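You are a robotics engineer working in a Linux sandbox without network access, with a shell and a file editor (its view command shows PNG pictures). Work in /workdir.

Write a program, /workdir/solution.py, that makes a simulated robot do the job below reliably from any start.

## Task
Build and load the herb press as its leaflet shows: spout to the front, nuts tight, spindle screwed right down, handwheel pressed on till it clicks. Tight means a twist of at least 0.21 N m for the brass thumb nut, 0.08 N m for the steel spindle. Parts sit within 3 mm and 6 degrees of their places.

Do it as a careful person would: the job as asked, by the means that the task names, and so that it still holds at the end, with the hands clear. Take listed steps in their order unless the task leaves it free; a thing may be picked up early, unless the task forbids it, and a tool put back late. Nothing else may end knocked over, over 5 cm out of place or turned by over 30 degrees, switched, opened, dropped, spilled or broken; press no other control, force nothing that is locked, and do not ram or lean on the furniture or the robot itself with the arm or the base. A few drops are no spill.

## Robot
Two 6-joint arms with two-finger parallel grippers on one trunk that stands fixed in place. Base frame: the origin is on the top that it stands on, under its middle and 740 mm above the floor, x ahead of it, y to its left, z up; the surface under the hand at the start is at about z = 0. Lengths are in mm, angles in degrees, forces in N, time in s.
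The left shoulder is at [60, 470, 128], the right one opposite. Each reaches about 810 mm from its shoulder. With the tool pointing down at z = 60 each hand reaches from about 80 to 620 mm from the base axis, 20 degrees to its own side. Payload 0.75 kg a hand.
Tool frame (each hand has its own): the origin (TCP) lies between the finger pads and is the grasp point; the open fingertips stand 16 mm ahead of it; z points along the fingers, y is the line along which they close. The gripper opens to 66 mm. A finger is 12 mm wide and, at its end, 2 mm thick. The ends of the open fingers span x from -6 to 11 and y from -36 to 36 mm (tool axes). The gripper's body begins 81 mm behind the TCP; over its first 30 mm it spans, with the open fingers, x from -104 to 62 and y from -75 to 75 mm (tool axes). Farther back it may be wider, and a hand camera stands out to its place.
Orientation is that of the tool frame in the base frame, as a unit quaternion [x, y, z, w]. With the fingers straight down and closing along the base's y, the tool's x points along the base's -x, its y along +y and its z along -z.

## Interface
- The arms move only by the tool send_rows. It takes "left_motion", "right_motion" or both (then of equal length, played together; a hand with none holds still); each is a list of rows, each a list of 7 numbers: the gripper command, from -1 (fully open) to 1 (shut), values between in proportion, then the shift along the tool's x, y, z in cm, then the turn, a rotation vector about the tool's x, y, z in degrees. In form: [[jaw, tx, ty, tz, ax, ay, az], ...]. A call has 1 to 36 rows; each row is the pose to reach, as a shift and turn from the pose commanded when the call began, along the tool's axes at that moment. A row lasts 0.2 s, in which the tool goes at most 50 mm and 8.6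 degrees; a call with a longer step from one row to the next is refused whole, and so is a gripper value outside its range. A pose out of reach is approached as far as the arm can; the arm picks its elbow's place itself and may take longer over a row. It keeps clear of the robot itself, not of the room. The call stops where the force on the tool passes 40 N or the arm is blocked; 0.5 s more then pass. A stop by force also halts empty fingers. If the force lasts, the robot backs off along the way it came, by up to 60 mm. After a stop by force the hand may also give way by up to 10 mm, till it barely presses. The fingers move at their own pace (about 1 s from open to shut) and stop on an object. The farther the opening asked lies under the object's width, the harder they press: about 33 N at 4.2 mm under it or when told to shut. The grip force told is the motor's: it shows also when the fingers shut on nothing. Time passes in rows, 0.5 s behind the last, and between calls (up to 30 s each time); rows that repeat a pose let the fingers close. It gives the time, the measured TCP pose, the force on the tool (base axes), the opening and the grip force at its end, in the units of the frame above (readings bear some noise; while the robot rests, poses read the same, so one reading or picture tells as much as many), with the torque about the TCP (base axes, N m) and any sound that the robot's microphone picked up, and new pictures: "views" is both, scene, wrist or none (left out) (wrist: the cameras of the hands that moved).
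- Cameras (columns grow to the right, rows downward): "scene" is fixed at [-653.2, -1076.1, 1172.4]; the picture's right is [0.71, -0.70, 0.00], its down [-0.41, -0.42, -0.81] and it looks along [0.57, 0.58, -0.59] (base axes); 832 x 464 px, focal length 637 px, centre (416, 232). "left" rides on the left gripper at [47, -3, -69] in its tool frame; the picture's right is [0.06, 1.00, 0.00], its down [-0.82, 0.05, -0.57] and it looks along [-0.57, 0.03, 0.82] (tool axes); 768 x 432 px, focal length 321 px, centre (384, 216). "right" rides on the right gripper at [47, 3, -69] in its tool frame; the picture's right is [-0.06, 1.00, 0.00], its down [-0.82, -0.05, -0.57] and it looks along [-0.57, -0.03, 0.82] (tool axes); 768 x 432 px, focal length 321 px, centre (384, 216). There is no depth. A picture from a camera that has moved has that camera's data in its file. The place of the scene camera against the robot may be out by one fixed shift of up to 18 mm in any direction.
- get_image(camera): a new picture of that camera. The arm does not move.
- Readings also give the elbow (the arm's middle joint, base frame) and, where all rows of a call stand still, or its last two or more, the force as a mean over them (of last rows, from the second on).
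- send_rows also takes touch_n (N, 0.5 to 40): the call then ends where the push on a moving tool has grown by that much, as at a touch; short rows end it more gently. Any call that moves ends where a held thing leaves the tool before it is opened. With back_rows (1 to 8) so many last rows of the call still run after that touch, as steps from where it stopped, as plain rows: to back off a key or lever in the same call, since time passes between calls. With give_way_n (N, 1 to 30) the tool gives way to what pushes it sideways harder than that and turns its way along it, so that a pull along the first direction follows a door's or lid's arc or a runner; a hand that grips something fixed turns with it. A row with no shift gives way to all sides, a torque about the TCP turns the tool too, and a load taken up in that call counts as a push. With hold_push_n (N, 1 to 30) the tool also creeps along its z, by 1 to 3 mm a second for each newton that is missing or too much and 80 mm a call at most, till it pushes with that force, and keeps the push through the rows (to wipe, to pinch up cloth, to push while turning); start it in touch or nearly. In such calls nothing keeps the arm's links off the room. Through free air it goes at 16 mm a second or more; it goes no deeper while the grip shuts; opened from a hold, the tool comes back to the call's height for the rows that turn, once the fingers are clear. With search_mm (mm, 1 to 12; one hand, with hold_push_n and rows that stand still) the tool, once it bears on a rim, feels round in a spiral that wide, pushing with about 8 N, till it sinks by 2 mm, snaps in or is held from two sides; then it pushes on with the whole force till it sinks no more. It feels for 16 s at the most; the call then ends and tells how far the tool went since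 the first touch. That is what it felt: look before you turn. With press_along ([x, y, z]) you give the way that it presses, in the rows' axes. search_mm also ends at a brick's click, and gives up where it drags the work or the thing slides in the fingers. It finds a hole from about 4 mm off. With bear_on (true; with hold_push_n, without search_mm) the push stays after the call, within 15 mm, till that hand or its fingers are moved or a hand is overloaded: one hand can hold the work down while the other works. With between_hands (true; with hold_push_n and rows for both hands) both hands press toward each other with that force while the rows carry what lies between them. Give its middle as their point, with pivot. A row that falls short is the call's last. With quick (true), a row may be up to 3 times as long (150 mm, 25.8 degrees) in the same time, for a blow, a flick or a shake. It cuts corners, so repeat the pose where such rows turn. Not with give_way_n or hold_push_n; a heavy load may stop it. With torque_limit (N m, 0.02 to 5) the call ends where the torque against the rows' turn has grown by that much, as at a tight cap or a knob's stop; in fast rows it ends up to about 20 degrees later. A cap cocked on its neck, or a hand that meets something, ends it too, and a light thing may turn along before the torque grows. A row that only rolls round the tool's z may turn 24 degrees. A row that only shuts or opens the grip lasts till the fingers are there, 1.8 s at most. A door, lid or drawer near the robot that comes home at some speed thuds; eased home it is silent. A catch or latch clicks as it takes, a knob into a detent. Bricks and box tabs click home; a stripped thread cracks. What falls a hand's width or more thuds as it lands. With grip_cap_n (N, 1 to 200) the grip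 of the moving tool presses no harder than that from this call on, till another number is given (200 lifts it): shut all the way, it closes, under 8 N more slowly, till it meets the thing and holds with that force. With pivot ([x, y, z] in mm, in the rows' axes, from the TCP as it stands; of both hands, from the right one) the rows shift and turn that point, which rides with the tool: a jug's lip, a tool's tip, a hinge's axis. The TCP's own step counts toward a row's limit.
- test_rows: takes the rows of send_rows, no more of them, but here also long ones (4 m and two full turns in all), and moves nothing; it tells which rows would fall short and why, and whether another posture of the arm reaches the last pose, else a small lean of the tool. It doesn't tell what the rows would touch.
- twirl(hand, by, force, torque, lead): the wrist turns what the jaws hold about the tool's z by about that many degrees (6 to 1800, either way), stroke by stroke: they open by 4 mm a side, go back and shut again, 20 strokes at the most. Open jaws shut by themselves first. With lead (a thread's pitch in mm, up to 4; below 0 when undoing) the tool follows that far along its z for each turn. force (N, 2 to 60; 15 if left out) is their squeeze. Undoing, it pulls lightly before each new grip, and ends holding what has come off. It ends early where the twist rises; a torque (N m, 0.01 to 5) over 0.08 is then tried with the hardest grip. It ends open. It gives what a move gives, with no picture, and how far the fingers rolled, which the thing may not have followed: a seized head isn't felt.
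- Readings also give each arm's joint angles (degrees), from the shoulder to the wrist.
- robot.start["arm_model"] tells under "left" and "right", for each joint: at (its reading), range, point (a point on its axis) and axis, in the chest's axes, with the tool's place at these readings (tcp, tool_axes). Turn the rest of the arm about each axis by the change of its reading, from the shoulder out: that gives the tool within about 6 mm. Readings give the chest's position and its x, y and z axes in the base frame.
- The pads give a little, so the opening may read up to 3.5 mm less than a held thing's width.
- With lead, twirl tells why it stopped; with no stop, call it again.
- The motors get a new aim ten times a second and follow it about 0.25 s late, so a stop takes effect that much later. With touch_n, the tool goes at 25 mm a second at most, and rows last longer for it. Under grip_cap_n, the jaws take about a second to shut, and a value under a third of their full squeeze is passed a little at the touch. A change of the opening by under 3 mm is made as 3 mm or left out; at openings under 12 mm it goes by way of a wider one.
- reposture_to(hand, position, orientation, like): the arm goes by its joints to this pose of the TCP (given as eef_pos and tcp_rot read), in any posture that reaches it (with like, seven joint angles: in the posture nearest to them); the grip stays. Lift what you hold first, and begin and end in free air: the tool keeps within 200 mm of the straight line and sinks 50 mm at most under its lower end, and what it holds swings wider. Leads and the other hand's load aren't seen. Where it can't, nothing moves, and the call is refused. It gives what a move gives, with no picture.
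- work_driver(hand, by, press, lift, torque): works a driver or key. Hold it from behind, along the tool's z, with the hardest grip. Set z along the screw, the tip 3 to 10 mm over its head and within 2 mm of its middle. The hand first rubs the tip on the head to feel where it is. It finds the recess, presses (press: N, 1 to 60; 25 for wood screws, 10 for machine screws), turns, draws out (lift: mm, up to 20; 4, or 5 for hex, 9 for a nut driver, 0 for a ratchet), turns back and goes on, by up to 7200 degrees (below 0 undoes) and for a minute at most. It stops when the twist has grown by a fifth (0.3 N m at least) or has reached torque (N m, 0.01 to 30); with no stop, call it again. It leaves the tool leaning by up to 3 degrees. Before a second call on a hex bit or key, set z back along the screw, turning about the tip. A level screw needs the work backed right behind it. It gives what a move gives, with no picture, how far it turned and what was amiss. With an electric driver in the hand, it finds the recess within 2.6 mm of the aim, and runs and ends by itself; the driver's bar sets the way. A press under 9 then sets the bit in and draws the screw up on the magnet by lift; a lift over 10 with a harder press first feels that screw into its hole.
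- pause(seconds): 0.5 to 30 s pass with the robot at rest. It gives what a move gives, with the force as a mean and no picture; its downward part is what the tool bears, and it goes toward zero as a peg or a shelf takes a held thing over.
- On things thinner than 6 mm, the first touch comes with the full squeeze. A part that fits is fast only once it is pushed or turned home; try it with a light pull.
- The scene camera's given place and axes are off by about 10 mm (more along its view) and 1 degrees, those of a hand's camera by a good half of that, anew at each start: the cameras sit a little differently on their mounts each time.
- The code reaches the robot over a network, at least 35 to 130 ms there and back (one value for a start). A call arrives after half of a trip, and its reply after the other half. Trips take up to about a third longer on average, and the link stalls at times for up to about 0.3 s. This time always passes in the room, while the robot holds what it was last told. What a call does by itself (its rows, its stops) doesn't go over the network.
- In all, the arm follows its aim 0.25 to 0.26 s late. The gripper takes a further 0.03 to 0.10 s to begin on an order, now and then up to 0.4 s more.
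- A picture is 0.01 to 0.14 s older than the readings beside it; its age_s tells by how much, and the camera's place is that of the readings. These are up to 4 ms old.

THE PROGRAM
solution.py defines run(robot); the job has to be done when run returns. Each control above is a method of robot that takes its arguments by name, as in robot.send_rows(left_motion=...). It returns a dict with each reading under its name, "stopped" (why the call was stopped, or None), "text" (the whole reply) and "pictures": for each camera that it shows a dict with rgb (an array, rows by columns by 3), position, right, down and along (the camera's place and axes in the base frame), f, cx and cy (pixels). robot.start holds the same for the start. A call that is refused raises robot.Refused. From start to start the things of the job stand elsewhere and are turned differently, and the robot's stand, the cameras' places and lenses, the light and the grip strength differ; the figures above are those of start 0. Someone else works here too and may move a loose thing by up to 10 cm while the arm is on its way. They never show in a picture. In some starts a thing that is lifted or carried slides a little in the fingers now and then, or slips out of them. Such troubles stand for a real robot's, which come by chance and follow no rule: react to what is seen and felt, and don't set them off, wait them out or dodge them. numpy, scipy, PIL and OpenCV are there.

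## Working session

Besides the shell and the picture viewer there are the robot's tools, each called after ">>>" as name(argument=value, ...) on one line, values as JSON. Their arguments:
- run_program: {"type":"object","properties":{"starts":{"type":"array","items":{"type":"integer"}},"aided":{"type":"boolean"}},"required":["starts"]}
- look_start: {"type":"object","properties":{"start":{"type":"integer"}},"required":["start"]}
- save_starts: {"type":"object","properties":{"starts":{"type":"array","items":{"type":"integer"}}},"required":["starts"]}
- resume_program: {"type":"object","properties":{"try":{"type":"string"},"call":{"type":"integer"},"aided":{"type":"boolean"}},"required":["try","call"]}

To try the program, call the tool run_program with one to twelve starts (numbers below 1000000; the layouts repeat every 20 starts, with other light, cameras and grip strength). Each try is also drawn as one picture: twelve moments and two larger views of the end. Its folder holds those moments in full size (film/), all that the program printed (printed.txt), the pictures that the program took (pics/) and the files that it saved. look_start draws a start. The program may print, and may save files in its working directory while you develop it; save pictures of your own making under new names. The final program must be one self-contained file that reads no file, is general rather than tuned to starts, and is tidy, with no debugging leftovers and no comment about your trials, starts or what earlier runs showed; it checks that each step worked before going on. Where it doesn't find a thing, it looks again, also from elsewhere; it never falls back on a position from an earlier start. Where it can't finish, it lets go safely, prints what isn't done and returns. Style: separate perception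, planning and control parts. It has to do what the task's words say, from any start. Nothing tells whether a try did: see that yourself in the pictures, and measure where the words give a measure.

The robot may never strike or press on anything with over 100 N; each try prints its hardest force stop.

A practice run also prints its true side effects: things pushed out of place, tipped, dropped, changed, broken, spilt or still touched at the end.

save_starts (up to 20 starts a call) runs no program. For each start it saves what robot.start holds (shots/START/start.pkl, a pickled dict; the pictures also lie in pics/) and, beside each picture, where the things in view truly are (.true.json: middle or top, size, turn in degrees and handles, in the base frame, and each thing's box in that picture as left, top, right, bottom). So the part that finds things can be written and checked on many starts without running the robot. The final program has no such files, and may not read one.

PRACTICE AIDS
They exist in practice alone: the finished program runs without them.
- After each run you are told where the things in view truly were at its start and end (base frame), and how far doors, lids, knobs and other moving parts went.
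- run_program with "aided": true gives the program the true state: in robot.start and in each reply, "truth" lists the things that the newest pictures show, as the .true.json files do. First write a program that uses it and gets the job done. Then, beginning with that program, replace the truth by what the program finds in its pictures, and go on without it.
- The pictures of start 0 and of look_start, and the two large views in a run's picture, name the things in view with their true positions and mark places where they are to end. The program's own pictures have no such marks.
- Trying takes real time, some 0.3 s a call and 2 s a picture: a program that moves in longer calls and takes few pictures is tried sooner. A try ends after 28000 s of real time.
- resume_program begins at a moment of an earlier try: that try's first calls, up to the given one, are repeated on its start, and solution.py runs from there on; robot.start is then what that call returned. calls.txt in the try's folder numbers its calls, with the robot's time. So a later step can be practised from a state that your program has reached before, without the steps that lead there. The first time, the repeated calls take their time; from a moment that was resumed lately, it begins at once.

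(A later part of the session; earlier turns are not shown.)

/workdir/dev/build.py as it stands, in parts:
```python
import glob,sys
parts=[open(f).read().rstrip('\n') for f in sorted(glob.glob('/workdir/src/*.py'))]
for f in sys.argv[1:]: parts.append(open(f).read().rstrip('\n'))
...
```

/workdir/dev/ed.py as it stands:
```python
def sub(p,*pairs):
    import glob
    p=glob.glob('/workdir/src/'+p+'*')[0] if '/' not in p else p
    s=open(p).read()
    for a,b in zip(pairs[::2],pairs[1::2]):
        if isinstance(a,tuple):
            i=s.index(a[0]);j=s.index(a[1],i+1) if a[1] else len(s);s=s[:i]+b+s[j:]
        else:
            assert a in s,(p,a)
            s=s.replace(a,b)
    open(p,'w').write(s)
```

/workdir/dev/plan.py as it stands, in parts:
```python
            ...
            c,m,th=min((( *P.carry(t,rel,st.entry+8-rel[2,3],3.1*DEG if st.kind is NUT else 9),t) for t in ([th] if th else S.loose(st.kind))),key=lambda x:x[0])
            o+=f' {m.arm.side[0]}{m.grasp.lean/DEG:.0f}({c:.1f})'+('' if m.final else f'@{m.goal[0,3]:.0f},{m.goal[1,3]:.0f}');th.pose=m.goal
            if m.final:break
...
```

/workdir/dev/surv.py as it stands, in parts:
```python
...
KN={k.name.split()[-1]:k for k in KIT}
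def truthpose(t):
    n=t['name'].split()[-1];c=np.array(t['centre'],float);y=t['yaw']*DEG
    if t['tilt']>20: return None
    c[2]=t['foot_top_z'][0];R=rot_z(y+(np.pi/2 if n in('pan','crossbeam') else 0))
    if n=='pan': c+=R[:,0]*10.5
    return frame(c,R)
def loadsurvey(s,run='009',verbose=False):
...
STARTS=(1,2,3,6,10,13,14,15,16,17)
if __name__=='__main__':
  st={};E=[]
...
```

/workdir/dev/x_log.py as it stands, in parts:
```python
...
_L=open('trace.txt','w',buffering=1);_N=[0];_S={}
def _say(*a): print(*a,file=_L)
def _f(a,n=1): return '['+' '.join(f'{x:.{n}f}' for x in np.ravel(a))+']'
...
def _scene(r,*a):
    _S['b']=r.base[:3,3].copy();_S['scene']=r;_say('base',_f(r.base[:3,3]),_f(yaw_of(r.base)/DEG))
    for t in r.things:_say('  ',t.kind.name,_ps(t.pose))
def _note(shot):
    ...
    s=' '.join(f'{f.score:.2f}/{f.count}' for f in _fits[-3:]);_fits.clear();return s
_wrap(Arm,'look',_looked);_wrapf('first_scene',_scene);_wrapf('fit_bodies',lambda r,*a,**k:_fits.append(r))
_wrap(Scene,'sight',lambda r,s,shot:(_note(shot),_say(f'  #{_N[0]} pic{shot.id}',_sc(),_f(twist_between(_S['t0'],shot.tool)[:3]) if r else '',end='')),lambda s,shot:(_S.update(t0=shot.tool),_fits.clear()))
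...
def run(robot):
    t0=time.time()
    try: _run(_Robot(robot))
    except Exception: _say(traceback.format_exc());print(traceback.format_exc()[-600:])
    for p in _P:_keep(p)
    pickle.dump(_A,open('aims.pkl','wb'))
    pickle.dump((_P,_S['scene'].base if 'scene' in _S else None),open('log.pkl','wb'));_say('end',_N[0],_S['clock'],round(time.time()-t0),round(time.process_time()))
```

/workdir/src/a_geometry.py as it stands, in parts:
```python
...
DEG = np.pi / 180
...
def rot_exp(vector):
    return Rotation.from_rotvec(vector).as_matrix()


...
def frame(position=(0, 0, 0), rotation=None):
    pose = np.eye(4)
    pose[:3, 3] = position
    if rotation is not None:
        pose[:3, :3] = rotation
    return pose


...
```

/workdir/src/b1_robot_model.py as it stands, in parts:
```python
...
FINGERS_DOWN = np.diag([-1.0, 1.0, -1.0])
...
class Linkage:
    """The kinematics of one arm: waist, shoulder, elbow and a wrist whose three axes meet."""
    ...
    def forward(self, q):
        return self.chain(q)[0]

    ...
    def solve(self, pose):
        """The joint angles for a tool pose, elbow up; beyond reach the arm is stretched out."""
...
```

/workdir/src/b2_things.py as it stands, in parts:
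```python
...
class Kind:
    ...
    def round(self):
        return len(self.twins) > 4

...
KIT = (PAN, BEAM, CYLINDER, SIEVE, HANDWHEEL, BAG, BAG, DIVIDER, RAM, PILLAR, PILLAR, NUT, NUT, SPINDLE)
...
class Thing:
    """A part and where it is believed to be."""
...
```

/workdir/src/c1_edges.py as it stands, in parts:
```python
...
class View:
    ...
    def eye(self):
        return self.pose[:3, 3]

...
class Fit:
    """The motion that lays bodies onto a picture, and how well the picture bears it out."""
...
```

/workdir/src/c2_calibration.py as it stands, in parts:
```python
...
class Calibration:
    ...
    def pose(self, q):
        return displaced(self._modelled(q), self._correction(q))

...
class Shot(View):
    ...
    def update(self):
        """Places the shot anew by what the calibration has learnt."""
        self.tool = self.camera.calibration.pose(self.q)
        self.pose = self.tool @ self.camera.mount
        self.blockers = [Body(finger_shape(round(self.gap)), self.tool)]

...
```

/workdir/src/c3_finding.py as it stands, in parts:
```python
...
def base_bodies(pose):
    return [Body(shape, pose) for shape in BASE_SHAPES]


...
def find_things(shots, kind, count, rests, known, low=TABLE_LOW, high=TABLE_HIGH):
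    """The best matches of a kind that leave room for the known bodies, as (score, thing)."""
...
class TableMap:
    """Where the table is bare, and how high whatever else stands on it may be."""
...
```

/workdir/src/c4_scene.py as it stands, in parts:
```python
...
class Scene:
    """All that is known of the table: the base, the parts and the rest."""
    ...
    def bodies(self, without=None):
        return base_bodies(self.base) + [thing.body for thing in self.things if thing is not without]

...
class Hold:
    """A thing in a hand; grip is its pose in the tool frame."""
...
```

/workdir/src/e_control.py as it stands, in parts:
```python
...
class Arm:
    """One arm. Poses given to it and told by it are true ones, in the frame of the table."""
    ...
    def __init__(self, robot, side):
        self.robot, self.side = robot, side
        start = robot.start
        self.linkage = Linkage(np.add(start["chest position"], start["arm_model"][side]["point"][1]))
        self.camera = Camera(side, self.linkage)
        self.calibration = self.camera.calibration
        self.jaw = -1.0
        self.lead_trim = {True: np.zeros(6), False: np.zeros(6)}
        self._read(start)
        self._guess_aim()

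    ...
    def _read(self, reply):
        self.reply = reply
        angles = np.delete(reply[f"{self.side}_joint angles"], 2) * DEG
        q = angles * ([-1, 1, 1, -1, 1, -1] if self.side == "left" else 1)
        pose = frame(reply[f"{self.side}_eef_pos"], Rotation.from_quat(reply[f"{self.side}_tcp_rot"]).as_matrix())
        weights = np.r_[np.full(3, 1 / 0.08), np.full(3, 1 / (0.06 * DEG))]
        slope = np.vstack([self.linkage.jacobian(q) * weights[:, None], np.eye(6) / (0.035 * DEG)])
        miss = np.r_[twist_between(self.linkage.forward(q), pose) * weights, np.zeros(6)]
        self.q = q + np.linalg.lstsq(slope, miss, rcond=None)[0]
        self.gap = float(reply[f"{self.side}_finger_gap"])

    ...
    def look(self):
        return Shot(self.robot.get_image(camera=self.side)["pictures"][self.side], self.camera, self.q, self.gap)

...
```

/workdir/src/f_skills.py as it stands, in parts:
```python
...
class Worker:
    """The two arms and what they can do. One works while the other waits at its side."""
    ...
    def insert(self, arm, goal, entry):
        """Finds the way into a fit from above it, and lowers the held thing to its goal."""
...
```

>>> run_program(starts=[2,15,1], aided=true)

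```text
start 2: the program ran to its end; ended at 82 s after 44 calls; force stops 0; side effects: none; picture: runs/016_start2/film.png
truly, at the start (base frame, mm): drip pan middle [250.0, -125.0, 10.0], turned 26.0 degrees; brass sieve middle [329.0, 321.0, 27.0], turned -89.0 degrees; perforated cylinder middle [463.0, 43.0, 30.0], turned -40.0 degrees; herb bag middle [467.0, -159.0, 10.0], turned -123.0 degrees; white divider middle [331.0, 241.0, 25.0], turned -89.0 degrees; herb bag middle [399.0, -289.0, 10.0], turned 134.0 degrees; steel ram middle [462.0, -59.0, 15.0], turned -113.0 degrees; black pillar middle [466.0, 324.0, 59.0], turned -89.0 degrees; black pillar middle [467.0, 267.0, 59.0], turned -89.0 degrees; blue crossbeam middle [186.0, 44.0, 9.0], turned 166.0 degrees; brass thumb nut middle [401.0, 330.0, 18.0], turned -89.0 degrees; brass thumb nut middle [402.0, 280.0, 18.0], turned -89.0 degrees; steel spindle middle [411.0, 226.0, 47.0], turned -89.0 degrees; red handwheel middle [214.0, 151.0, 9.0], turned 165.0 degrees; wooden parts board middle [392.0, 277.0, 20.0], turned -89.0 degrees; green sprayer middle [280.0, -405.0, 46.0], turned -59.0 degrees
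truly, at the end (base frame, mm): drip pan middle [250.0, -125.0, 10.0], turned 26.0 degrees; brass sieve middle [329.0, 321.0, 27.0], turned -89.0 degrees; perforated cylinder middle [463.0, 43.0, 30.0], turned -40.0 degrees; herb bag middle [467.0, -159.0, 10.0], turned -123.0 degrees; white divider middle [331.0, 241.0, 25.0], turned -89.0 degrees; herb bag middle [399.0, -289.0, 10.0], turned 134.0 degrees; steel ram middle [462.0, -59.0, 15.0], turned -113.0 degrees; black pillar middle [466.0, 324.0, 59.0], turned -89.0 degrees; black pillar middle [467.0, 267.0, 59.0], turned -89.0 degrees; blue crossbeam middle [186.0, 44.0, 9.0], turned 166.0 degrees; brass thumb nut middle [401.0, 330.0, 18.0], turned -89.0 degrees; brass thumb nut middle [402.0, 280.0, 18.0], turned -89.0 degrees; red handwheel middle [214.0, 151.0, 9.0], turned 165.0 degrees; green sprayer middle [280.0, -405.0, 46.0], turned -59.0 degrees; green sprayer middle [230.0, -405.0, 46.0], turned 34.0 degrees; pink sprayer holder middle [255.0, -455.0, 24.0], turned -90.0 degrees
(shot)
    ~~~~~~~~~~~~~~~~^^^^^^
  File "solution.py", line 2102, in g
    if after: after(r,*a,**k)
              ~~~~~^^^^^^^^^^
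  File "solution.py", line 2135, in <lambda>
    _wrap(Scene,'sight',lambda r,s,shot:(_note(shot),_say(f'  #{_N[0]} pic{shot.id}',_sc(),_f(twist_between(_S['t0'],shot.tool)[:3]) if r else '',end='')),lambda s,shot:(_S.update(t0=shot.tool),_fits.clear()))
                                                     ~~~~^^^^^^^^^^^^^^^^^^^^^^^^^^^^^^^^^^^^^^^^^^^^^^^^^^^^^^^^^^^^^^^^^^^^^^^^^^^^^^^^^^^^^^^^^^^^^^^^
TypeError: _say() got an unexpected keyword argument 'end'

start 15: the program ran to its end; ended at 86 s after 45 calls; force stops 0; side effects: none; picture: runs/016_start15/film.png
truly, at the start (base frame, mm): drip pan middle [266.0, -291.0, 10.0], turned -8.0 degrees; brass sieve middle [336.0, 228.0, 27.0], turned -89.0 degrees; perforated cylinder middle [245.0, -83.0, 30.0], turned -166.0 degrees; herb bag middle [460.0, -222.0, 10.0], turned 53.0 degrees; white divider middle [337.0, 148.0, 25.0], turned -89.0 degrees; herb bag middle [461.0, -132.0, 10.0], turned -180.0 degrees; steel ram middle [450.0, -314.0, 15.0], turned -2.0 degrees; black pillar middle [473.0, 231.0, 59.0], turned -89.0 degrees; black pillar middle [474.0, 174.0, 59.0], turned -89.0 degrees; blue crossbeam middle [125.0, -114.0, 9.0], turned 131.0 degrees; brass thumb nut middle [407.0, 237.0, 18.0], turned -89.0 degrees; brass thumb nut middle [408.0, 187.0, 18.0], turned -89.0 degrees; steel spindle middle [418.0, 133.0, 47.0], turned -89.0 degrees; red handwheel middle [134.0, 123.0, 9.0], turned 156.0 degrees; white roller ball middle [395.0, 430.0, 19.0], turned 90.0 degrees; white roller ball middle [470.0, 430.0, 19.0], turned 90.0 degrees
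truly, at the end (base frame, mm): drip pan middle [266.0, -291.0, 10.0], turned -8.0 degrees; brass sieve middle [336.0, 228.0, 27.0], turned -89.0 degrees; perforated cylinder middle [245.0, -83.0, 30.0], turned -166.0 degrees; herb bag middle [460.0, -222.0, 10.0], turned 53.0 degrees; white divider middle [337.0, 148.0, 25.0], turned -89.0 degrees; herb bag middle [461.0, -132.0, 10.0], turned -180.0 degrees; steel ram middle [450.0, -314.0, 15.0], turned -2.0 degrees; black pillar middle [473.0, 231.0, 59.0], turned -89.0 degrees; black pillar middle [474.0, 174.0, 59.0], turned -89.0 degrees; blue crossbeam middle [125.0, -114.0, 9.0], turned 131.0 degrees; brass thumb nut middle [407.0, 237.0, 18.0], turned -89.0 degrees; brass thumb nut middle [408.0, 187.0, 18.0], turned -89.0 degrees; steel spindle middle [418.0, 133.0, 47.0], turned -89.0 degrees; red handwheel middle [134.0, 123.0, 9.0], turned 156.0 degrees; white roller ball middle [245.0, 430.0, 19.0], turned 90.0 degrees; white roller ball middle [320.0, 430.0, 19.0], turned 90.0 degrees
(shot)
    ~~~~~~~~~~~~~~~~^^^^^^
  File "solution.py", line 2102, in g
    if after: after(r,*a,**k)
              ~~~~~^^^^^^^^^^
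  File "solution.py", line 2135, in <lambda>
    _wrap(Scene,'sight',lambda r,s,shot:(_note(shot),_say(f'  #{_N[0]} pic{shot.id}',_sc(),_f(twist_between(_S['t0'],shot.tool)[:3]) if r else '',end='')),lambda s,shot:(_S.update(t0=shot.tool),_fits.clear()))
                                                     ~~~~^^^^^^^^^^^^^^^^^^^^^^^^^^^^^^^^^^^^^^^^^^^^^^^^^^^^^^^^^^^^^^^^^^^^^^^^^^^^^^^^^^^^^^^^^^^^^^^^
TypeError: _say() got an unexpected keyword argument 'end'

start 1: the program ran to its end; ended at 82 s after 44 calls; force stops 0; side effects: none; picture: runs/016_start1/film.png
truly, at the start (base frame, mm): drip pan middle [245.0, -232.0, 10.0], turned -160.0 degrees; brass sieve middle [306.0, 306.0, 27.0], turned -81.0 degrees; perforated cylinder middle [106.0, 23.0, 30.0], turned -101.0 degrees; herb bag middle [397.0, -267.0, 10.0], turned 109.0 degrees; white divider middle [318.0, 227.0, 25.0], turned -81.0 degrees; herb bag middle [368.0, -176.0, 10.0], turned -155.0 degrees; steel ram middle [468.0, -10.0, 15.0], turned 61.0 degrees; black pillar middle [441.0, 326.0, 59.0], turned -81.0 degrees; black pillar middle [450.0, 270.0, 59.0], turned -81.0 degrees; blue crossbeam middle [182.0, -58.0, 9.0], turned -10.0 degrees; brass thumb nut middle [370.0, 331.0, 18.0], turned 69.0 degrees; brass thumb nut middle [384.0, 274.0, 18.0], turned -81.0 degrees; steel spindle middle [400.0, 222.0, 47.0], turned -81.0 degrees; red handwheel middle [183.0, 135.0, 9.0], turned -26.0 degrees; green sprayer middle [280.0, -455.0, 46.0], turned -59.0 degrees; wooden parts board middle [374.0, 270.0, 20.0], turned -81.0 degrees
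truly, at the end (base frame, mm): drip pan middle [245.0, -232.0, 10.0], turned -160.0 degrees; brass sieve middle [306.0, 306.0, 27.0], turned -81.0 degrees; perforated cylinder middle [106.0, 23.0, 30.0], turned -101.0 degrees; herb bag middle [397.0, -267.0, 10.0], turned 109.0 degrees; herb bag middle [368.0, -176.0, 10.0], turned -155.0 degrees; steel ram middle [468.0, -10.0, 15.0], turned 61.0 degrees; black pillar middle [441.0, 326.0, 59.0], turned -81.0 degrees; blue crossbeam middle [182.0, -58.0, 9.0], turned -10.0 degrees; brass thumb nut middle [370.0, 331.0, 18.0], turned 69.0 degrees; steel spindle middle [400.0, 222.0, 47.0], turned -81.0 degrees; red handwheel middle [183.0, 135.0, 9.0], turned -26.0 degrees; white roller ball middle [245.0, 480.0, 19.0], turned 90.0 degrees; orange cap middle [245.0, 400.0, 20.0], turned -90.0 degrees; green sprayer middle [230.0, -455.0, 46.0], turned 34.0 degrees; white roller ball middle [320.0, 480.0, 19.0], turned 90.0 degrees; orange cap middle [320.0, 400.0, 20.0], turned -90.0 degrees
(shot)
    ~~~~~~~~~~~~~~~~^^^^^^
  File "solution.py", line 2102, in g
    if after: after(r,*a,**k)
              ~~~~~^^^^^^^^^^
  File "solution.py", line 2135, in <lambda>
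    _wrap(Scene,'sight',lambda r,s,shot:(_note(shot),_say(f'  #{_N[0]} pic{shot.id}',_sc(),_f(twist_between(_S['t0'],shot.tool)[:3]) if r else '',end='')),lambda s,shot:(_S.update(t0=shot.tool),_fits.clear()))
                                                     ~~~~^^^^^^^^^^^^^^^^^^^^^^^^^^^^^^^^^^^^^^^^^^^^^^^^^^^^^^^^^^^^^^^^^^^^^^^^^^^^^^^^^^^^^^^^^^^^^^^^
TypeError: _say() got an unexpected keyword argument 'end'
```

```bash
cd /workdir && sed -i 's/def _say(\*a): print(\*a,file=_L)/def _say(*a,**k): print(*a,file=_L,**k)/; s/print(traceback.format_exc()\[-600:\])/print(traceback.format_exc().split(chr(10))[-2])/' dev/x_log.py && python3 - <<'E'
import sys;sys.path.insert(0,'dev')
from ed import sub
sub('dev/x_log.py',"    for t in r.things:_say(","    pickle.dump((r.base,[(t.kind.name,t.pose) for t in r.things],r.table.__dict__),open('scene.pkl','wb'))\n    for t in r.things:_say(")
E
mkdir -p scenes && cat > dev/mkscenes.py <<'E'
from surv import *
for s in STARTS:
    shots,T,B=loadsurvey(s);S=Scene(B)
    for t in T:
        k=KN.get(t['name'].split()[-1])
        if k is None: continue
        P=truthpose(t)
        if P is None: P=find_things(shots,k,1,k.tipped,base_bodies(B),np.array(t['centre'][:2])-60,np.array(t['centre'][:2])+60)[0][1].pose
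        S.things.append(Thing(k,P))
    pickle.dump((B,[(t.kind.name,t.pose) for t in S.things],TableMap(shots,S.bodies()).__dict__),open(f'scenes/{s}.pkl','wb'))
E
cat > dev/mock.py <<'E'
# logic-only test: python3 dev/mock.py [-l] layouts...
import sys,os,glob,pickle,time,traceback
G={'__name__':'sol'};sys.modules['sol']=type(sys)('sol');G=sys.modules['sol'].__dict__
for f in sorted(glob.glob('/workdir/src/*.py')): exec(compile(open(f).read(),f,'exec'),G)
globals().update({k:v for k,v in G.items() if not k.startswith('__')})
class Mock:
    class Refused(Exception): pass
    def __init__(s):
        s.L={h:Linkage((60,470*g,128)) for h,g in(('left',1),('right',-1))};s.n=0;s.pics=0;s.t=0
        s.cmd={h:frame((300,110*g,275),FINGERS_DOWN) for h,g in(('left',1),('right',-1))};s.gap=dict(left=66.,right=66.);s.width=0
        s.start={**s.read(),'chest position':[0,0,128],'arm_model':{h:dict(point=[0,[60,470*g,0]]) for h,g in(('left',1),('right',-1))}}
    def read(s,text=''):
        s.n+=1;r=dict(stopped=None,text=text,clock=round(s.t))
        for h,L in s.L.items():
            q=L.solve(s.cmd[h]);assert abs(q[0])<77.5*DEG and abs(q[5])<175*DEG,(h,q/DEG)
            q=q+np.array([0,.35,.3,0,0,0])*DEG;P=L.forward(q)
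            r.update({h+'_joint angles':np.insert(q*([-1,1,1,-1,1,-1] if h=='left' else 1)/DEG,2,0).tolist(),h+'_eef_pos':P[:3,3],h+'_tcp_rot':Rotation.from_matrix(P[:3,:3]).as_quat(),h+'_finger_gap':s.gap[h],h+'_force':[0,0,0]})
        return r
    def send_rows(s,left_motion=None,right_motion=None,**k):
        h,m=('left',left_motion) if left_motion else('right',right_motion);r=m[-1];s.t+=.5+.2*len(m)
        s.cmd[h]=s.cmd[h]@frame(np.array(r[1:4])*10,rot_exp(np.array(r[4:])*DEG));s.gap[h]=max((1-r[0])*33,s.width-1);return s.read('click')
    def reposture_to(s,hand,position,orientation,like=None): s.cmd[hand]=frame(position,Rotation.from_quat(orientation).as_matrix());return s.read()
    def get_image(s,camera): s.pics+=1;return {**s.read(),'pictures':{camera:dict(rgb=np.zeros((432,768,3),'u1'),f=321,cx=384,cy=216)}}
    def twirl(s,hand,**k): s.gap[hand]=s.width+8;return s.read(MOCK_TWIRL)
    def pause(s,seconds): return s.read()
MOCK_TWIRL='tight torque'
def load(n):
    B,T,M=pickle.load(open(f'/workdir/scenes/{n}.pkl','rb'));S=Scene(B);K={k.name:k for k in KIT};S.things=[Thing(K[a],p) for a,p in T];S.table=TableMap.__new__(TableMap);S.table.__dict__.update(M);return S
G['first_scene']=lambda sweeps:load(N);Scene.sight=lambda s,shot:False;Scene.locate=lambda s,shot,th,*a,**k:th.pose.copy()
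Hold._fits=lambda s,shot:[Fit(np.eye(4),None,.6,1,100)]*2
Arm._lead=lambda s,q,rising:-np.array([0,.35,.3,0,0,0])*DEG+np.where(rising,s.lead_trim[True],s.lead_trim[False])
_pick=Worker.pick
def pick(s,th,m,*a,**k):
    R.width=m.grasp.width;out.append(f'{th.kind.name.split()[-1][:4]}:{m.arm.side[0]}{m.grasp.lean/DEG:.0f}'+('' if m.final else f'@{m.goal[0,3]:.0f},{m.goal[1,3]:.0f}'));return _pick(s,th,m,*a,**k)
Worker.pick=pick
if os.path.exists('/workdir/dev/mock_extra.py'): exec(open('/workdir/dev/mock_extra.py').read())
if '-l' in sys.argv: os.chdir('/tmp');exec(compile(open('/workdir/dev/x_log.py').read(),'x_log','exec'),G)
for N in [a for a in sys.argv[1:] if a[0]!='-']:
    R=Mock();out=[];t0=time.time()
    try: G['run'](R)
    except Exception: print(traceback.format_exc()[-900:])
    print(N,' '.join(out),'calls',R.n,'pics',R.pics,'t',round(R.t),'cpu',round(time.time()-t0),flush=True)
E
export OMP_NUM_THREADS=1; timeout 400 python3 dev/mkscenes.py; sed -i '/raise Trouble("twirl")/d' src/g_job.py; timeout 100 python3 dev/mock.py -l 2; tail -3 /tmp/trace.txt
```

```text
2 pan:r0 siev:l0 cyli:l8 bag:r16 divi:l0 bag:r16 ram:r16 pill:l0 pill:l25 cros:l8 nut:l-3 nut:l3@215,-5 nut:r3 spin:l0 hand:l0 calls 412 pics 106 t 460 cpu 6
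  #410 pic105       locate handwheel  [0.0 0.0 164.0][0.0 0.0 -60.0]
   #411 send_rows {}  click
end 411 460 6 7
```

```bash
cd /workdir && export OMP_NUM_THREADS=1; (timeout 500 python3 dev/mock.py 1 3 6 10 13 > /tmp/m1 &  timeout 500 python3 dev/mock.py 14 15 16 17 > /tmp/m2; wait); cat /tmp/m1 /tmp/m2
```

```text
1 pan:r0 siev:l0 cyli:l-25 bag:r0 divi:l0 bag:r0 ram:r16 pill:l0 pill:l35 cros:r16 nut:l-3 nut:l8@200,-35 nut:r3 spin:l8 spin:r4 hand:l16 calls 431 pics 108 t 500 cpu 6
Not done: no way was found to bring the spindle to its place.
3 pan:l0 siev:l0 cyli:r-16 bag:r16 divi:l0 bag:r16 ram:r16 pill:l0 pill:l25 cros:l-25 nut:l-3 nut:l-8@215,-5 nut:r3 calls 364 pics 94 t 417 cpu 6
6 pan:r0 siev:l0 cyli:r-16 bag:r16 divi:l0 bag:r16 ram:l8 pill:l0 pill:l25 cros:l-25 nut:l0 nut:l8@215,-5 nut:r3 spin:l0 hand:l0 calls 415 pics 106 t 472 cpu 6
10 pan:r0 siev:l0 cyli:r-16 bag:r16 divi:l0 bag:r16 ram:r16 pill:l0 pill:l25 cros:l8 nut:l-3 nut:l-8@215,-5 nut:r3 spin:l-81@174,119 spin:l45 spin:l0 hand:l0 calls 449 pics 112 t 521 cpu 8
13 pan:r30 siev:l0 cyli:l0 bag:l8 divi:l0 bag:l25 ram:r-35 pill:l0 pill:l0 cros:l0 nut:l-3 nut:l3 spin:l55 spin:l0 hand:l0 calls 402 pics 104 t 442 cpu 6
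14 pan:r10 siev:l0 cyli:r-16 bag:r16 divi:l0 bag:l16 ram:r16 pill:l0 pill:l25 cros:l-16 nut:l-3 nut:l3@215,-5 nut:r3 spin:l0 hand:l0 calls 417 pics 106 t 471 cpu 6
15 pan:r0 siev:l8 cyli:r0 bag:r0 divi:l16 bag:r0 ram:r0 pill:l16 pill:l45 cros:r-25 nut:l0 nut:l8@215,-5 nut:r3 spin:l25 spin:r0 hand:l25 calls 432 pics 108 t 496 cpu 6
16 pan:r0 siev:l0 cyli:l8 bag:l0 divi:l0 bag:r35 ram:r16 pill:l0 pill:l25 cros:l-8 nut:l-3 nut:l8@215,-5 nut:r3 spin:l0 hand:l0 calls 408 pics 106 t 449 cpu 7
17 pan:l-10 siev:l0 cyli:l0 bag:l8 divi:l0 bag:r8@275,-5 bag:l0 ram:l-8 pill:l0 pill:l0 cros:l16 nut:l-3 nut:l0 spin:l0 hand:l0 calls 408 pics 106 t 447 cpu 7
```

```bash
cd /workdir; ls; wc -l src/*; ls dev; ls runs | tail -8
```

```text
dev
pics
runs
scenes
shots
solution.py
src
start0
tab.py
  304 src/a_geometry.py
   99 src/b1_robot_model.py
  225 src/b2_things.py
  220 src/c1_edges.py
  165 src/c2_calibration.py
  214 src/c3_finding.py
  124 src/c4_scene.py
  204 src/d_planning.py
  204 src/e_control.py
  230 src/f_skills.py
   70 src/g_job.py
 2059 total
basefit.py
basefit2.py
basefit3.py
basepos.py
build.py
camposes.pkl
camposes2.pkl
chk.py
core.py
crops.py
det.py
det2.py
ed.py
fing.py
fr.py
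fr2.py
fr3.py
hw.py
kfit.py
kfit2.py
kfit3.py
kin.py
lib0.py
logs.py
mfit.py
mkscenes.py
mock.py
partfit.py
plan.py
plot.py
sag.py
sheet.py
surv.py
v1.py
x_collect.py
x_creep.py
x_log.py
x_survey.py
x_t.py
011_start2
012_start2
013_start2
014_start1
015_start1
016_start1
016_start15
016_start2
```

```bash
cd /workdir; cat src/e_control.py
```

```text
# ======================================================================================
# Control: moving a soft arm with friction in its joints
# ======================================================================================

class Arm:
    """One arm. Poses given to it and told by it are true ones, in the frame of the table."""

    ROW_SHIFT, ROW_TURN, ROWS = 48.0, 8.3 * DEG, 20
    SHOULDER = np.eye(6)[1]
    SHAKE = np.array([0.2, 0, 0.42, 0.3, 0.5, 0.35]) * DEG

    def __init__(self, robot, side):
        self.robot, self.side = robot, side
        start = robot.start
        self.linkage = Linkage(np.add(start["chest position"], start["arm_model"][side]["point"][1]))
        self.camera = Camera(side, self.linkage)
        self.calibration = self.camera.calibration
        self.jaw = -1.0
        self.lead_trim = {True: np.zeros(6), False: np.zeros(6)}
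        self._read(start)
        self._guess_aim()

    # ---- readings

    def _read(self, reply):
        self.reply = reply
        angles = np.delete(reply[f"{self.side}_joint angles"], 2) * DEG
        q = angles * ([-1, 1, 1, -1, 1, -1] if self.side == "left" else 1)
        pose = frame(reply[f"{self.side}_eef_pos"], Rotation.from_quat(reply[f"{self.side}_tcp_rot"]).as_matrix())
        weights = np.r_[np.full(3, 1 / 0.08), np.full(3, 1 / (0.06 * DEG))]
        slope = np.vstack([self.linkage.jacobian(q) * weights[:, None], np.eye(6) / (0.035 * DEG)])
        miss = np.r_[twist_between(self.linkage.forward(q), pose) * weights, np.zeros(6)]
        self.q = q + np.linalg.lstsq(slope, miss, rcond=None)[0]
        self.gap = float(reply[f"{self.side}_finger_gap"])

    @property
    def pose(self):
        return self.calibration.pose(self.q)

    @property
    def heard(self):
        return self.reply["text"].lower()

    def look(self):
        return Shot(self.robot.get_image(camera=self.side)["pictures"][self.side], self.camera, self.q, self.gap)

    # ---- the motors' aim

    def _lead(self, q, rising):
        """How far the aim has to be ahead of a joint to keep it turning against weight and friction."""
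        load = np.hypot(*(self.linkage.forward(q)[:2, 3] - self.linkage.shoulder[:2])) / 490
        sag = np.array([0, 1.15 * load, 0.45, 0, 0, 0])
        friction = np.array([0.11, 0.4 + 0.45 * load, 0.35, 0.14, 0.2, 0.15])
        trim = np.where(rising, self.lead_trim[True], self.lead_trim[False])
        return (np.where(rising, friction, -friction) - sag) * DEG + trim

    def _middle(self, q):
        """The aim at which the joints rest at q with no load on their friction."""
        return q + (self._lead(q, True) + self._lead(q, False)) / 2

    def _trim(self, rising, short):
        self.lead_trim[rising] = np.clip(self.lead_trim[rising] + np.clip(short, -0.4 * DEG, 0.4 * DEG), -DEG, DEG)

    def _guess_aim(self):
        self.aim, self.aim_known, self.steady = self._middle(self.q), False, False

    def renew_aim(self):
        """After a call that ended early, gives the motors an aim that is known again."""
        if not self.aim_known:
            pose = self.linkage.forward(self.aim)
            try:
                self._read(self.robot.reposture_to(
                    hand=self.side, position=pose[:3, 3].tolist(),
                    orientation=Rotation.from_matrix(pose[:3, :3]).as_quat().tolist(),
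                    like=self.reply[f"{self.side}_joint angles"]))
                self.aim_known = True
            except self.robot.Refused:
                pass

    def _steps(self, start, end, pace=1.0):
        """The postures from start to end that are a row's length apart."""
        for count in itertools.count(1):
            path = np.linspace(start, end, count + 1)
            poses = [self.linkage.forward(q) for q in path]
            twists = np.array([twist_between(a, b) for a, b in zip(poses, poses[1:])])
            if (np.linalg.norm(twists[:, :3], axis=1).max() < pace * self.ROW_SHIFT
                    and np.linalg.norm(twists[:, 3:], axis=1).max() < pace * self.ROW_TURN
                    and np.abs(path[1] - path[0]).max() < 14 * DEG):
                return list(path[1:])

    def send(self, aims, **options):
        """Sends the motors along these aims; tells whether they were all played."""
        aims = [q for a, b in zip([self.aim, *aims], aims) for q in self._steps(a, b)]
        for first in range(0, len(aims), self.ROWS):
            origin, rows = inverse(self.linkage.forward(self.aim)), []
            for aim in aims[first:first + self.ROWS]:
                step = origin @ self.linkage.forward(aim)
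                rows.append([self.jaw, *(step[:3, 3] / 10).tolist(), *(rot_log(step[:3, :3]) / DEG).tolist()])
            self._read(self.robot.send_rows(**{f"{self.side}_motion": rows}, **options))
            self.aim, self.steady = aim, False
            if self.reply["stopped"] or "short by" in self.heard or np.abs(self.aim - self.q).max() > 8 * DEG:
                self._guess_aim()
                return False
        return True

    def follow(self, path, learn=0.5, rest=1, **options):
        """Takes the joints through these readings, with the aim leading each by its friction."""
        aims, aim, last = [], self.aim, self.q
        moved, rising = np.zeros(6, bool), np.zeros(6, bool)
        for q in path:
            turning = np.abs(q - last) > 0.015 * DEG
            rising, moved = np.where(turning, q > last, rising), moved | turning
            aim, last = np.where(turning, q + self._lead(q, rising), aim), np.where(turning, q, last)
            aims.append(aim)
        if not self.send(aims + [aim] * rest, **options):
            return False
        for way in (True, False):
            self._trim(way, learn * (last - self.q) * (moved & (rising == way)))
        return True

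    # ---- moves

    def swing(self, postures, pace=0.9):
        """Moves through free air, joint by joint, from posture to posture."""
        self.renew_aim()
        return self.follow([q for a, b in zip([self.q, *postures], postures) for q in self._steps(a, b, pace)], 0.3)

    def glide(self, pose, step=20.0, learn=0.3, **options):
        """Moves the tool along a straight line."""
        start, twist = self.pose, twist_between(self.pose, pose)
        count = int(max(np.linalg.norm(twist[:3]) / step, np.linalg.norm(twist[3:]) / (5 * DEG))) + 1
        poses = [displaced(start, twist * (k + 1) / count) for k in range(count)]
        return self.follow([self.calibration.posture(p) for p in poses], learn, **options)

    def _nodded(self, q, point, z):
        """The posture q with the shoulder turned so that a point that rides with the tool is at a height."""
        for _ in range(2):
            here = carry(self.calibration.pose(q), point)
            q = q + self.SHOULDER * (z - here[2]) / self.linkage.jacobian(q, here)[2, 1]
        return q

    def height(self, point):
        return carry(self.pose, point)[2]

    def _near(self, pose, point, across, turn):
        """Whether the shoulder alone would bring the tool to a pose, within so many mm and degrees."""
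        goal = carry(pose, point)
        there = self.calibration.pose(self._nodded(self.q, point, goal[2]))
        return (np.linalg.norm(carry(there, point) - goal) < across
                and np.linalg.norm(twist_between(there, pose)[3:]) < turn * DEG)

    def align(self, pose, point, hover, across=0.5, turn=0.6, tries=7):
        """Hovers so that the shoulder alone can bring the tool down to a pose.

        A fading shake leaves the other joints in the middle of their friction, where they stay put on the
        way down. across bounds the error, in mm, of a point that rides with the tool, turn the tool's in degrees.
        """
        pose = self.calibration.reachable(pose, point)
        waiting = self._nodded(self.calibration.joints(pose), point, carry(pose, point)[2] + hover)
        if np.linalg.norm(twist_between(self.pose, self.calibration.pose(waiting))[:3]) > 4:
            self.glide(self.calibration.pose(waiting), step=8)
        for _ in range(tries):
            if (self.steady or across > 1) and self._near(pose, point, across, turn):
                return True
            if not -0.35 * DEG < self.q[1] - waiting[1] < 0.15 * DEG:
                self.follow([np.where(self.SHOULDER, waiting, self.q)], rest=0)
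            middle = self._middle(np.where(self.SHOULDER, self.q, waiting))
            self.steady = self.send([middle + swing * self.SHAKE for swing in (-1.5, 1.2, -0.9, 0.65, -0.4, 0.2, 0)])
            for way in (True, False):
                self._trim(way, 0.55 * (waiting - self.q) * (1 - self.SHOULDER))
        return self._near(pose, point, across, turn)

    def dip(self, point, z, within=0.5, press=5.0):
        """Lowers a point to a height by the shoulder alone; gives how far above it the point stays.

        The motor's aim goes no more than press mm beyond where the arm should come free.
        """
        start = self.height(point)
        if start > z + within:
            drops = stations(0, max(start - z - 1.5, 0.3), 2.5)[1:]
            self.follow([self._nodded(self.q, point, start - drop) for drop in drops], learn=0)
        for _ in range(8):
            more = min(self.height(point) - z, 2.0, press)
            if more <= within:
                break
            press -= more
            self.send([self.aim + self._nodded(self.q, point, self.height(point) - more) - self.q])
        return self.height(point) - z

    def set_gap(self, gap, **options):
        """Opens or shuts the fingers while the arm stands still."""
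        self.jaw = float(np.clip(1 - 2 * gap / FULL_GAP, -1, 1))
        self.send([self.aim] * 2, **options)

    def twirl(self, **how):
        """Has the robot turn what the fingers hold, stroke by stroke; it ends with them open."""
        self._read(self.robot.twirl(hand=self.side, **how))
        self.jaw = float(np.clip(1 - 2 * self.gap / FULL_GAP, -1, 1))
        self._guess_aim()

    def push(self, shift):
        """Moves the motors' aim on by a shift, whether or not the tool follows."""
        turns = np.linalg.solve(self.linkage.jacobian(self.q), np.r_[shift, 0, 0, 0])
        self.send([self.aim + turns * min(1, 4 * DEG / np.abs(turns).max())])
```

```bash
cd /workdir; cat src/f_skills.py src/g_job.py
```

```text
# ======================================================================================
# Control: picking, inserting, screwing and pressing
# ======================================================================================

class Worker:
    """The two arms and what they can do. One works while the other waits at its side."""

    SURVEY = ((130, 230, 270, 0, -6, 0), (240, 240, 280, 0, 0, 0), (340, 260, 280, 0, 5, 0),
              (420, 240, 290, 0, 20, 0), (340, 90, 290, -10, 25, 0), (290, 60, 260, -30, 0, 0),
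              (170, 70, 260, -20, 0, 0), (340, 130, 250, -60, 0, -60), (330, 100, 240, -60, 0, 70))
    REST = (270, 450, 270, 0, 0, 0)
    SEARCH_VIEWS = ((260, 30, 0), (260, 30, 45), (260, 30, -45), (330, 40, 0))
    INSPECTION_RISE = 55.0
    NEAR_MISSES = ((0, 0), (0, 0), (-1, 0), (1, 0), (0, 1), (0, -1), (-1.4, 1.4), (1.4, -1.4), (1.4, 1.4), (-1.4, -1.4))

    def __init__(self, robot):
        self.arms = [Arm(robot, side) for side in ("left", "right")]
        self.scene = self.planner = self.hold = None
        self.busy = None

    # ---- getting about

    @staticmethod
    def station(arm, x, y, z, yaw, pitch, roll):
        """A pose of the left tool, mirrored for the right."""
        side = np.sign(arm.linkage.shoulder[1])
        axes = rot_z(side * yaw * DEG) @ rot_y(-pitch * DEG) @ FINGERS_DOWN @ rot_z(side * roll * DEG)
        return frame((x, side * y, z), axes)

    def travel(self, arm, tool):
        if self.busy not in (None, arm):
            self.rest(self.busy)
        self.busy = arm
        if not arm.swing(self.planner.route(arm, tool, self.hold)):
            self.check_hold(arm)
            raise Trouble(f"the {arm.side} arm was stopped: {arm.reply['stopped']}")

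    def rest(self, arm):
        self.travel(arm, self.station(arm, *self.REST))
        self.busy = None

    def look(self, arm):
        shot = arm.look()
        self.scene.sight(shot)
        return shot

    # ---- finding things

    def survey(self):
        """Looks over the table with both hands, and finds the base and the parts."""
        shots = {}
        self.arms[1].swing([self.arms[1].calibration.joints(self.station(self.arms[1], *self.REST))])
        for arm in self.arms:
            shots[arm] = []
            for station in self.SURVEY:
                arm.swing([arm.calibration.joints(self.station(arm, *station))])
                shots[arm].append(arm.look())
            arm.swing([arm.calibration.joints(self.station(arm, *self.REST))])
        self.scene = first_scene([(arm.camera, shots[arm]) for arm in self.arms])
        self.planner = Planner(self.scene, self.arms)

    def nearest_arms(self, point):
        return sorted(self.arms, key=lambda arm: np.linalg.norm(point - arm.linkage.shoulder) - 90 * (arm is self.busy))

    def view(self, arm, point, distance, slant, heading=None):
        """A shot of a point; None if the hand can't get to such a view of it."""
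        tool = self.planner.viewpoint(arm, point, distance, slant * DEG, heading)
        if tool is None:
            return None
        self.travel(arm, tool)
        return self.look(arm)

    def search(self, thing):
        """Looks for a thing around where it was last, from more and more places, and then all over the table."""
        scene, kind, spot = self.scene, thing.kind, thing.middle * [1, 1, 0]
        thing.pose = frame(spot + 1000 * UP)
        known, shots, found = scene.bodies(thing), [], []
        for arm, (distance, slant, heading) in itertools.product(self.nearest_arms(spot), self.SEARCH_VIEWS):
            arm.set_gap(FULL_GAP)
            shots += filter(None, [self.view(arm, spot, distance, slant, heading)])
            if len(shots) > 1:
                found = find_things(shots, kind, 1, kind.rests, known, spot[:2] - 170, spot[:2] + 170)
                if found and found[0][0] > 0.45:
                    break
        else:
            for arm, station in itertools.product(self.arms, self.SURVEY[:7]):
                self.travel(arm, self.station(arm, *station))
                shots.append(self.look(arm))
            found = find_things(shots, kind, 1, kind.rests, known)
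        if not found:
            raise Trouble(f"the {kind.name} was not found")
        thing.pose = found[0][1].pose

    # ---- picking

    def pick(self, thing, move):
        arm, grasp, kind = move.arm, move.grasp, thing.kind
        gap = opening(grasp)
        _, pose = self.planner.best_twin(arm, kind, thing.pose, grasp.pose, gap, Obstacles(self.scene, thing), 12)
        if pose is None:
            raise Trouble(f"the {kind.name} can't be reached")
        twin = inverse(thing.pose) @ pose
        depth = thing.body.bounds[1][2] - Body(finger_shape(round(gap)), pose @ grasp.pose).bounds[0][2]
        arm.set_gap(gap)
        self.travel(arm, shifted(pose @ grasp.pose, (depth + 28) * UP))
        for shift in ((3, 3, 1.5), (1, 1, 0.8)):
            turn = (0.2, 0.2, 0.1 if kind.round and tilt_of(thing.pose) < 0.3 else 3 * shift[0] / 2)
            seen = self.scene.locate(self.look(arm), thing, shift, turn)
            if seen is None:
                raise Lost(thing, "is not where it was")
            thing.pose = seen
            tool = thing.pose @ twin @ grasp.pose
            arm.align(shifted(tool, depth * UP), FINGERTIPS, 5, across=1.8, turn=1.5, tries=3)
        arm.align(tool, FINGERTIPS, 4, across=0.6 if kind in (NUT, SPINDLE) else 1.2, turn=0.7, tries=5)
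        arm.dip(FINGERTIPS, carry(tool, FINGERTIPS)[2])
        thing.pose = thing.pose @ twin
        hold = Hold(thing, grasp, arm.pose)
        arm.set_gap(0)
        if not -4.5 < arm.gap - grasp.width < 3:
            arm.set_gap(gap)
            arm.glide(shifted(tool, (depth + 10) * UP))
            raise Lost(thing, "was missed by the fingers")
        self.hold = hold
        return hold

    def lift(self, arm, rise):
        arm.glide(shifted(arm.pose, rise * UP), step=12)
        self.check_hold(arm)

    def check_hold(self, arm):
        """Makes sure that what the hand held is still in it."""
        hold = self.hold
        if hold is not None:
            hold.thing.pose = arm.pose @ hold.grip
            if arm.gap < max(hold.grasp.width - 6, 0.8) or "left the tool" in arm.heard:
                self.hold = None
                raise Lost(hold.thing, "slipped from the fingers")

    # ---- placing

    def bring(self, arm, goal, entry):
        """Carries the held thing to above its goal; gives the twin of the goal that it faces."""
        hold = self.hold
        _, goal = self.planner.best_twin(arm, hold.thing.kind, goal, inverse(hold.grip), opening(hold.grasp),
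                                         Obstacles(self.scene, hold.thing), entry + 4 - goal[2, 3])
        if goal is None:
            raise Trouble(f"the {hold.thing.kind.name} can't be brought to its place as it is held")
        self.travel(arm, hold.tool_for(shifted(goal, (entry + self.INSPECTION_RISE - goal[2, 3]) * UP)))
        return goal

    def watch_hold(self, arm):
        self.check_hold(arm)
        self.hold.measure(self.look(arm))

    def steer(self, arm, pose, across=0.5):
        """Brings the held thing to just above a pose, from where it can dip down to it."""
        hold = self.hold
        turn = max(across, 0.35 if hold.thing.kind is BEAM else 0.7)
        arm.align(hold.tool_for(pose), hold.foot, 4.5, across, turn)
        self.check_hold(arm)

    def lower(self, arm, goal):
        """Lowers the held thing straight down to a goal; tells whether it got there."""
        hold = self.hold
        while True:
            level = max(goal[2, 3], arm.height(hold.foot) - 20)
            if arm.height(hold.foot) > level + 6:
                arm.glide(hold.tool_for(shifted(goal, (level + 2 - goal[2, 3]) * UP)), step=4, learn=0)
            short = arm.dip(hold.foot, level, within=0.5 if level == goal[2, 3] else 4)
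            self.check_hold(arm)
            if short > 4 or level == goal[2, 3]:
                return short < 2.2

    def insert(self, arm, goal, entry):
        """Finds the way into a fit from above it, and lowers the held thing to its goal."""
        for attempt, miss in enumerate(self.NEAR_MISSES):
            mouth = shifted(goal, (*miss, entry - 1 - goal[2, 3]))
            if attempt % 2 == 0:
                self.inspect(arm, mouth)
            self.steer(arm, mouth, 2.0)
            if self.hold.seems_to_have_slid(self.look(arm)):
                self.inspect(arm, mouth)
            self.steer(arm, mouth)
            inside = max(entry - 6, goal[2, 3])
            if arm.dip(self.hold.foot, inside) < 2.2 and (inside == goal[2, 3] or self.lower(arm, goal)):
                return
            arm.glide(self.hold.tool_for(shifted(mouth, 8 * UP)), step=8)
        raise Trouble(f"the {self.hold.thing.kind.name} does not go into its place")

    def inspect(self, arm, mouth):
        """Looks at the held thing from so high up that what it goes into isn't behind it in the picture."""
        if arm.height(self.hold.foot) < mouth[2, 3] + self.INSPECTION_RISE - 15:
            arm.glide(self.hold.tool_for(shifted(mouth, self.INSPECTION_RISE * UP)))
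        self.watch_hold(arm)

    def let_go(self, arm):
        """Opens the fingers and draws the hand back."""
        hold, self.hold = self.hold, None
        hold.thing.pose = arm.pose @ hold.grip
        arm.set_gap(min(hold.grasp.width + 9, FULL_GAP))
        self.withdraw(arm, hold.thing)

    def withdraw(self, arm, thing):
        depth = thing.body.bounds[1][2] - Body(finger_shape(round(arm.gap)), arm.pose).bounds[0][2]
        if thing.kind is PILLAR and thing.pose[2, 3] > 6:
            depth += ROD_TOP - BEAM_TOP + 18
        arm.renew_aim()
        arm.glide(shifted(arm.pose, (max(depth, 0) + 22) * UP), step=8)

    def put_down(self, arm, goal):
        """Stands the held thing on the table."""
        thing = self.hold.thing
        goal = self.bring(arm, goal, goal[2, 3])
        self.watch_hold(arm)
        self.steer(arm, goal, 2.0)
        arm.dip(self.hold.foot, goal[2, 3] - 1.5, press=3)
        self.let_go(arm)
        thing.pose = goal

    def screw(self, arm, step):
        for _ in range(6):
            arm.twirl(by=1800, force=25, torque=step.twist * 1.4, lead=1.25)
            if "tight" in arm.heard or "torque" in arm.heard:
                break

    def press(self, arm, goal):
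        for _ in range(8):
            arm.push(-4 * UP)
            if "click" in arm.heard:
                return
# ======================================================================================
# The job
# ======================================================================================

def place_of(scene, step):
    """Where a step's part is to sit: on the base's axes, centred on the part that takes it."""
    pose = scene.base @ frame(step.place)
    if step.on is not None:
        under = scene.in_press(step.on)
        pose[:2, 3] = carry(under.pose, (0, 0, under.kind.height * (under.kind in (CYLINDER, SPINDLE))))[:2]
    return pose


def fit_part(worker, step):
    scene, planner = worker.scene, worker.planner
    place = place_of(scene, step)
    goal = shifted(place, ((step.release or step.place[2]) - step.place[2]) * UP)
    if step.kind is NUT:
        goal[2, 3] = step.entry - 1
    things = scene.loose(step.kind)
    while True:
        plans = [(*planner.carry(thing, goal, step.entry + 6 - goal[2, 3], 3.1 * DEG if step.kind is NUT else np.pi), thing)
                 for thing in things]
        _, move, thing = min(plans, key=lambda plan: plan[0])
        arm = move.arm
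        worker.pick(thing, move)
        worker.lift(arm, 45 if step.kind in (SPINDLE, PILLAR) else 28)
        worker.watch_hold(arm)
        if move.final:
            break
        worker.put_down(arm, move.goal)
        things = [thing]
    goal = worker.bring(arm, goal, step.entry)
    if step.kind is HANDWHEEL:
        worker.insert(arm, shifted(goal, (step.entry - goal[2, 3]) * UP), step.entry)
        worker.press(arm, goal)
    else:
        worker.insert(arm, goal, step.entry)
    if step.kind is SPINDLE and abs(move.grasp.lean) > 5 * DEG:
        worker.let_go(arm)
        move = planner.regrasp(thing, 9 * DEG)
        arm = move.arm
        worker.pick(thing, move)
    if step.twist:
        if step.kind is NUT:
            arm.dip(worker.hold.foot, goal[2, 3] - 3, press=3)
        worker.screw(arm, step)
    worker.let_go(arm)
    thing.pose = shifted(goal, (place[2, 3] - goal[2, 3]) * UP)
    seen = scene.locate(worker.look(arm), thing, (1.5, 1.5, 1.5), (1, 1, 1))
    if seen is not None:
        thing.pose = seen
    scene.fitted.append(thing)


def run(robot):
    worker = Worker(robot)
    try:
        worker.survey()
        for step in LEAFLET:
            for _ in range(3):
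                try:
                    fit_part(worker, step)
                    break
                except Lost as lost:
                    print(lost)
                    worker.search(lost.thing)
        worker.rest(worker.busy)
    except Trouble as trouble:
        print(f"Not done: {trouble}.")
```

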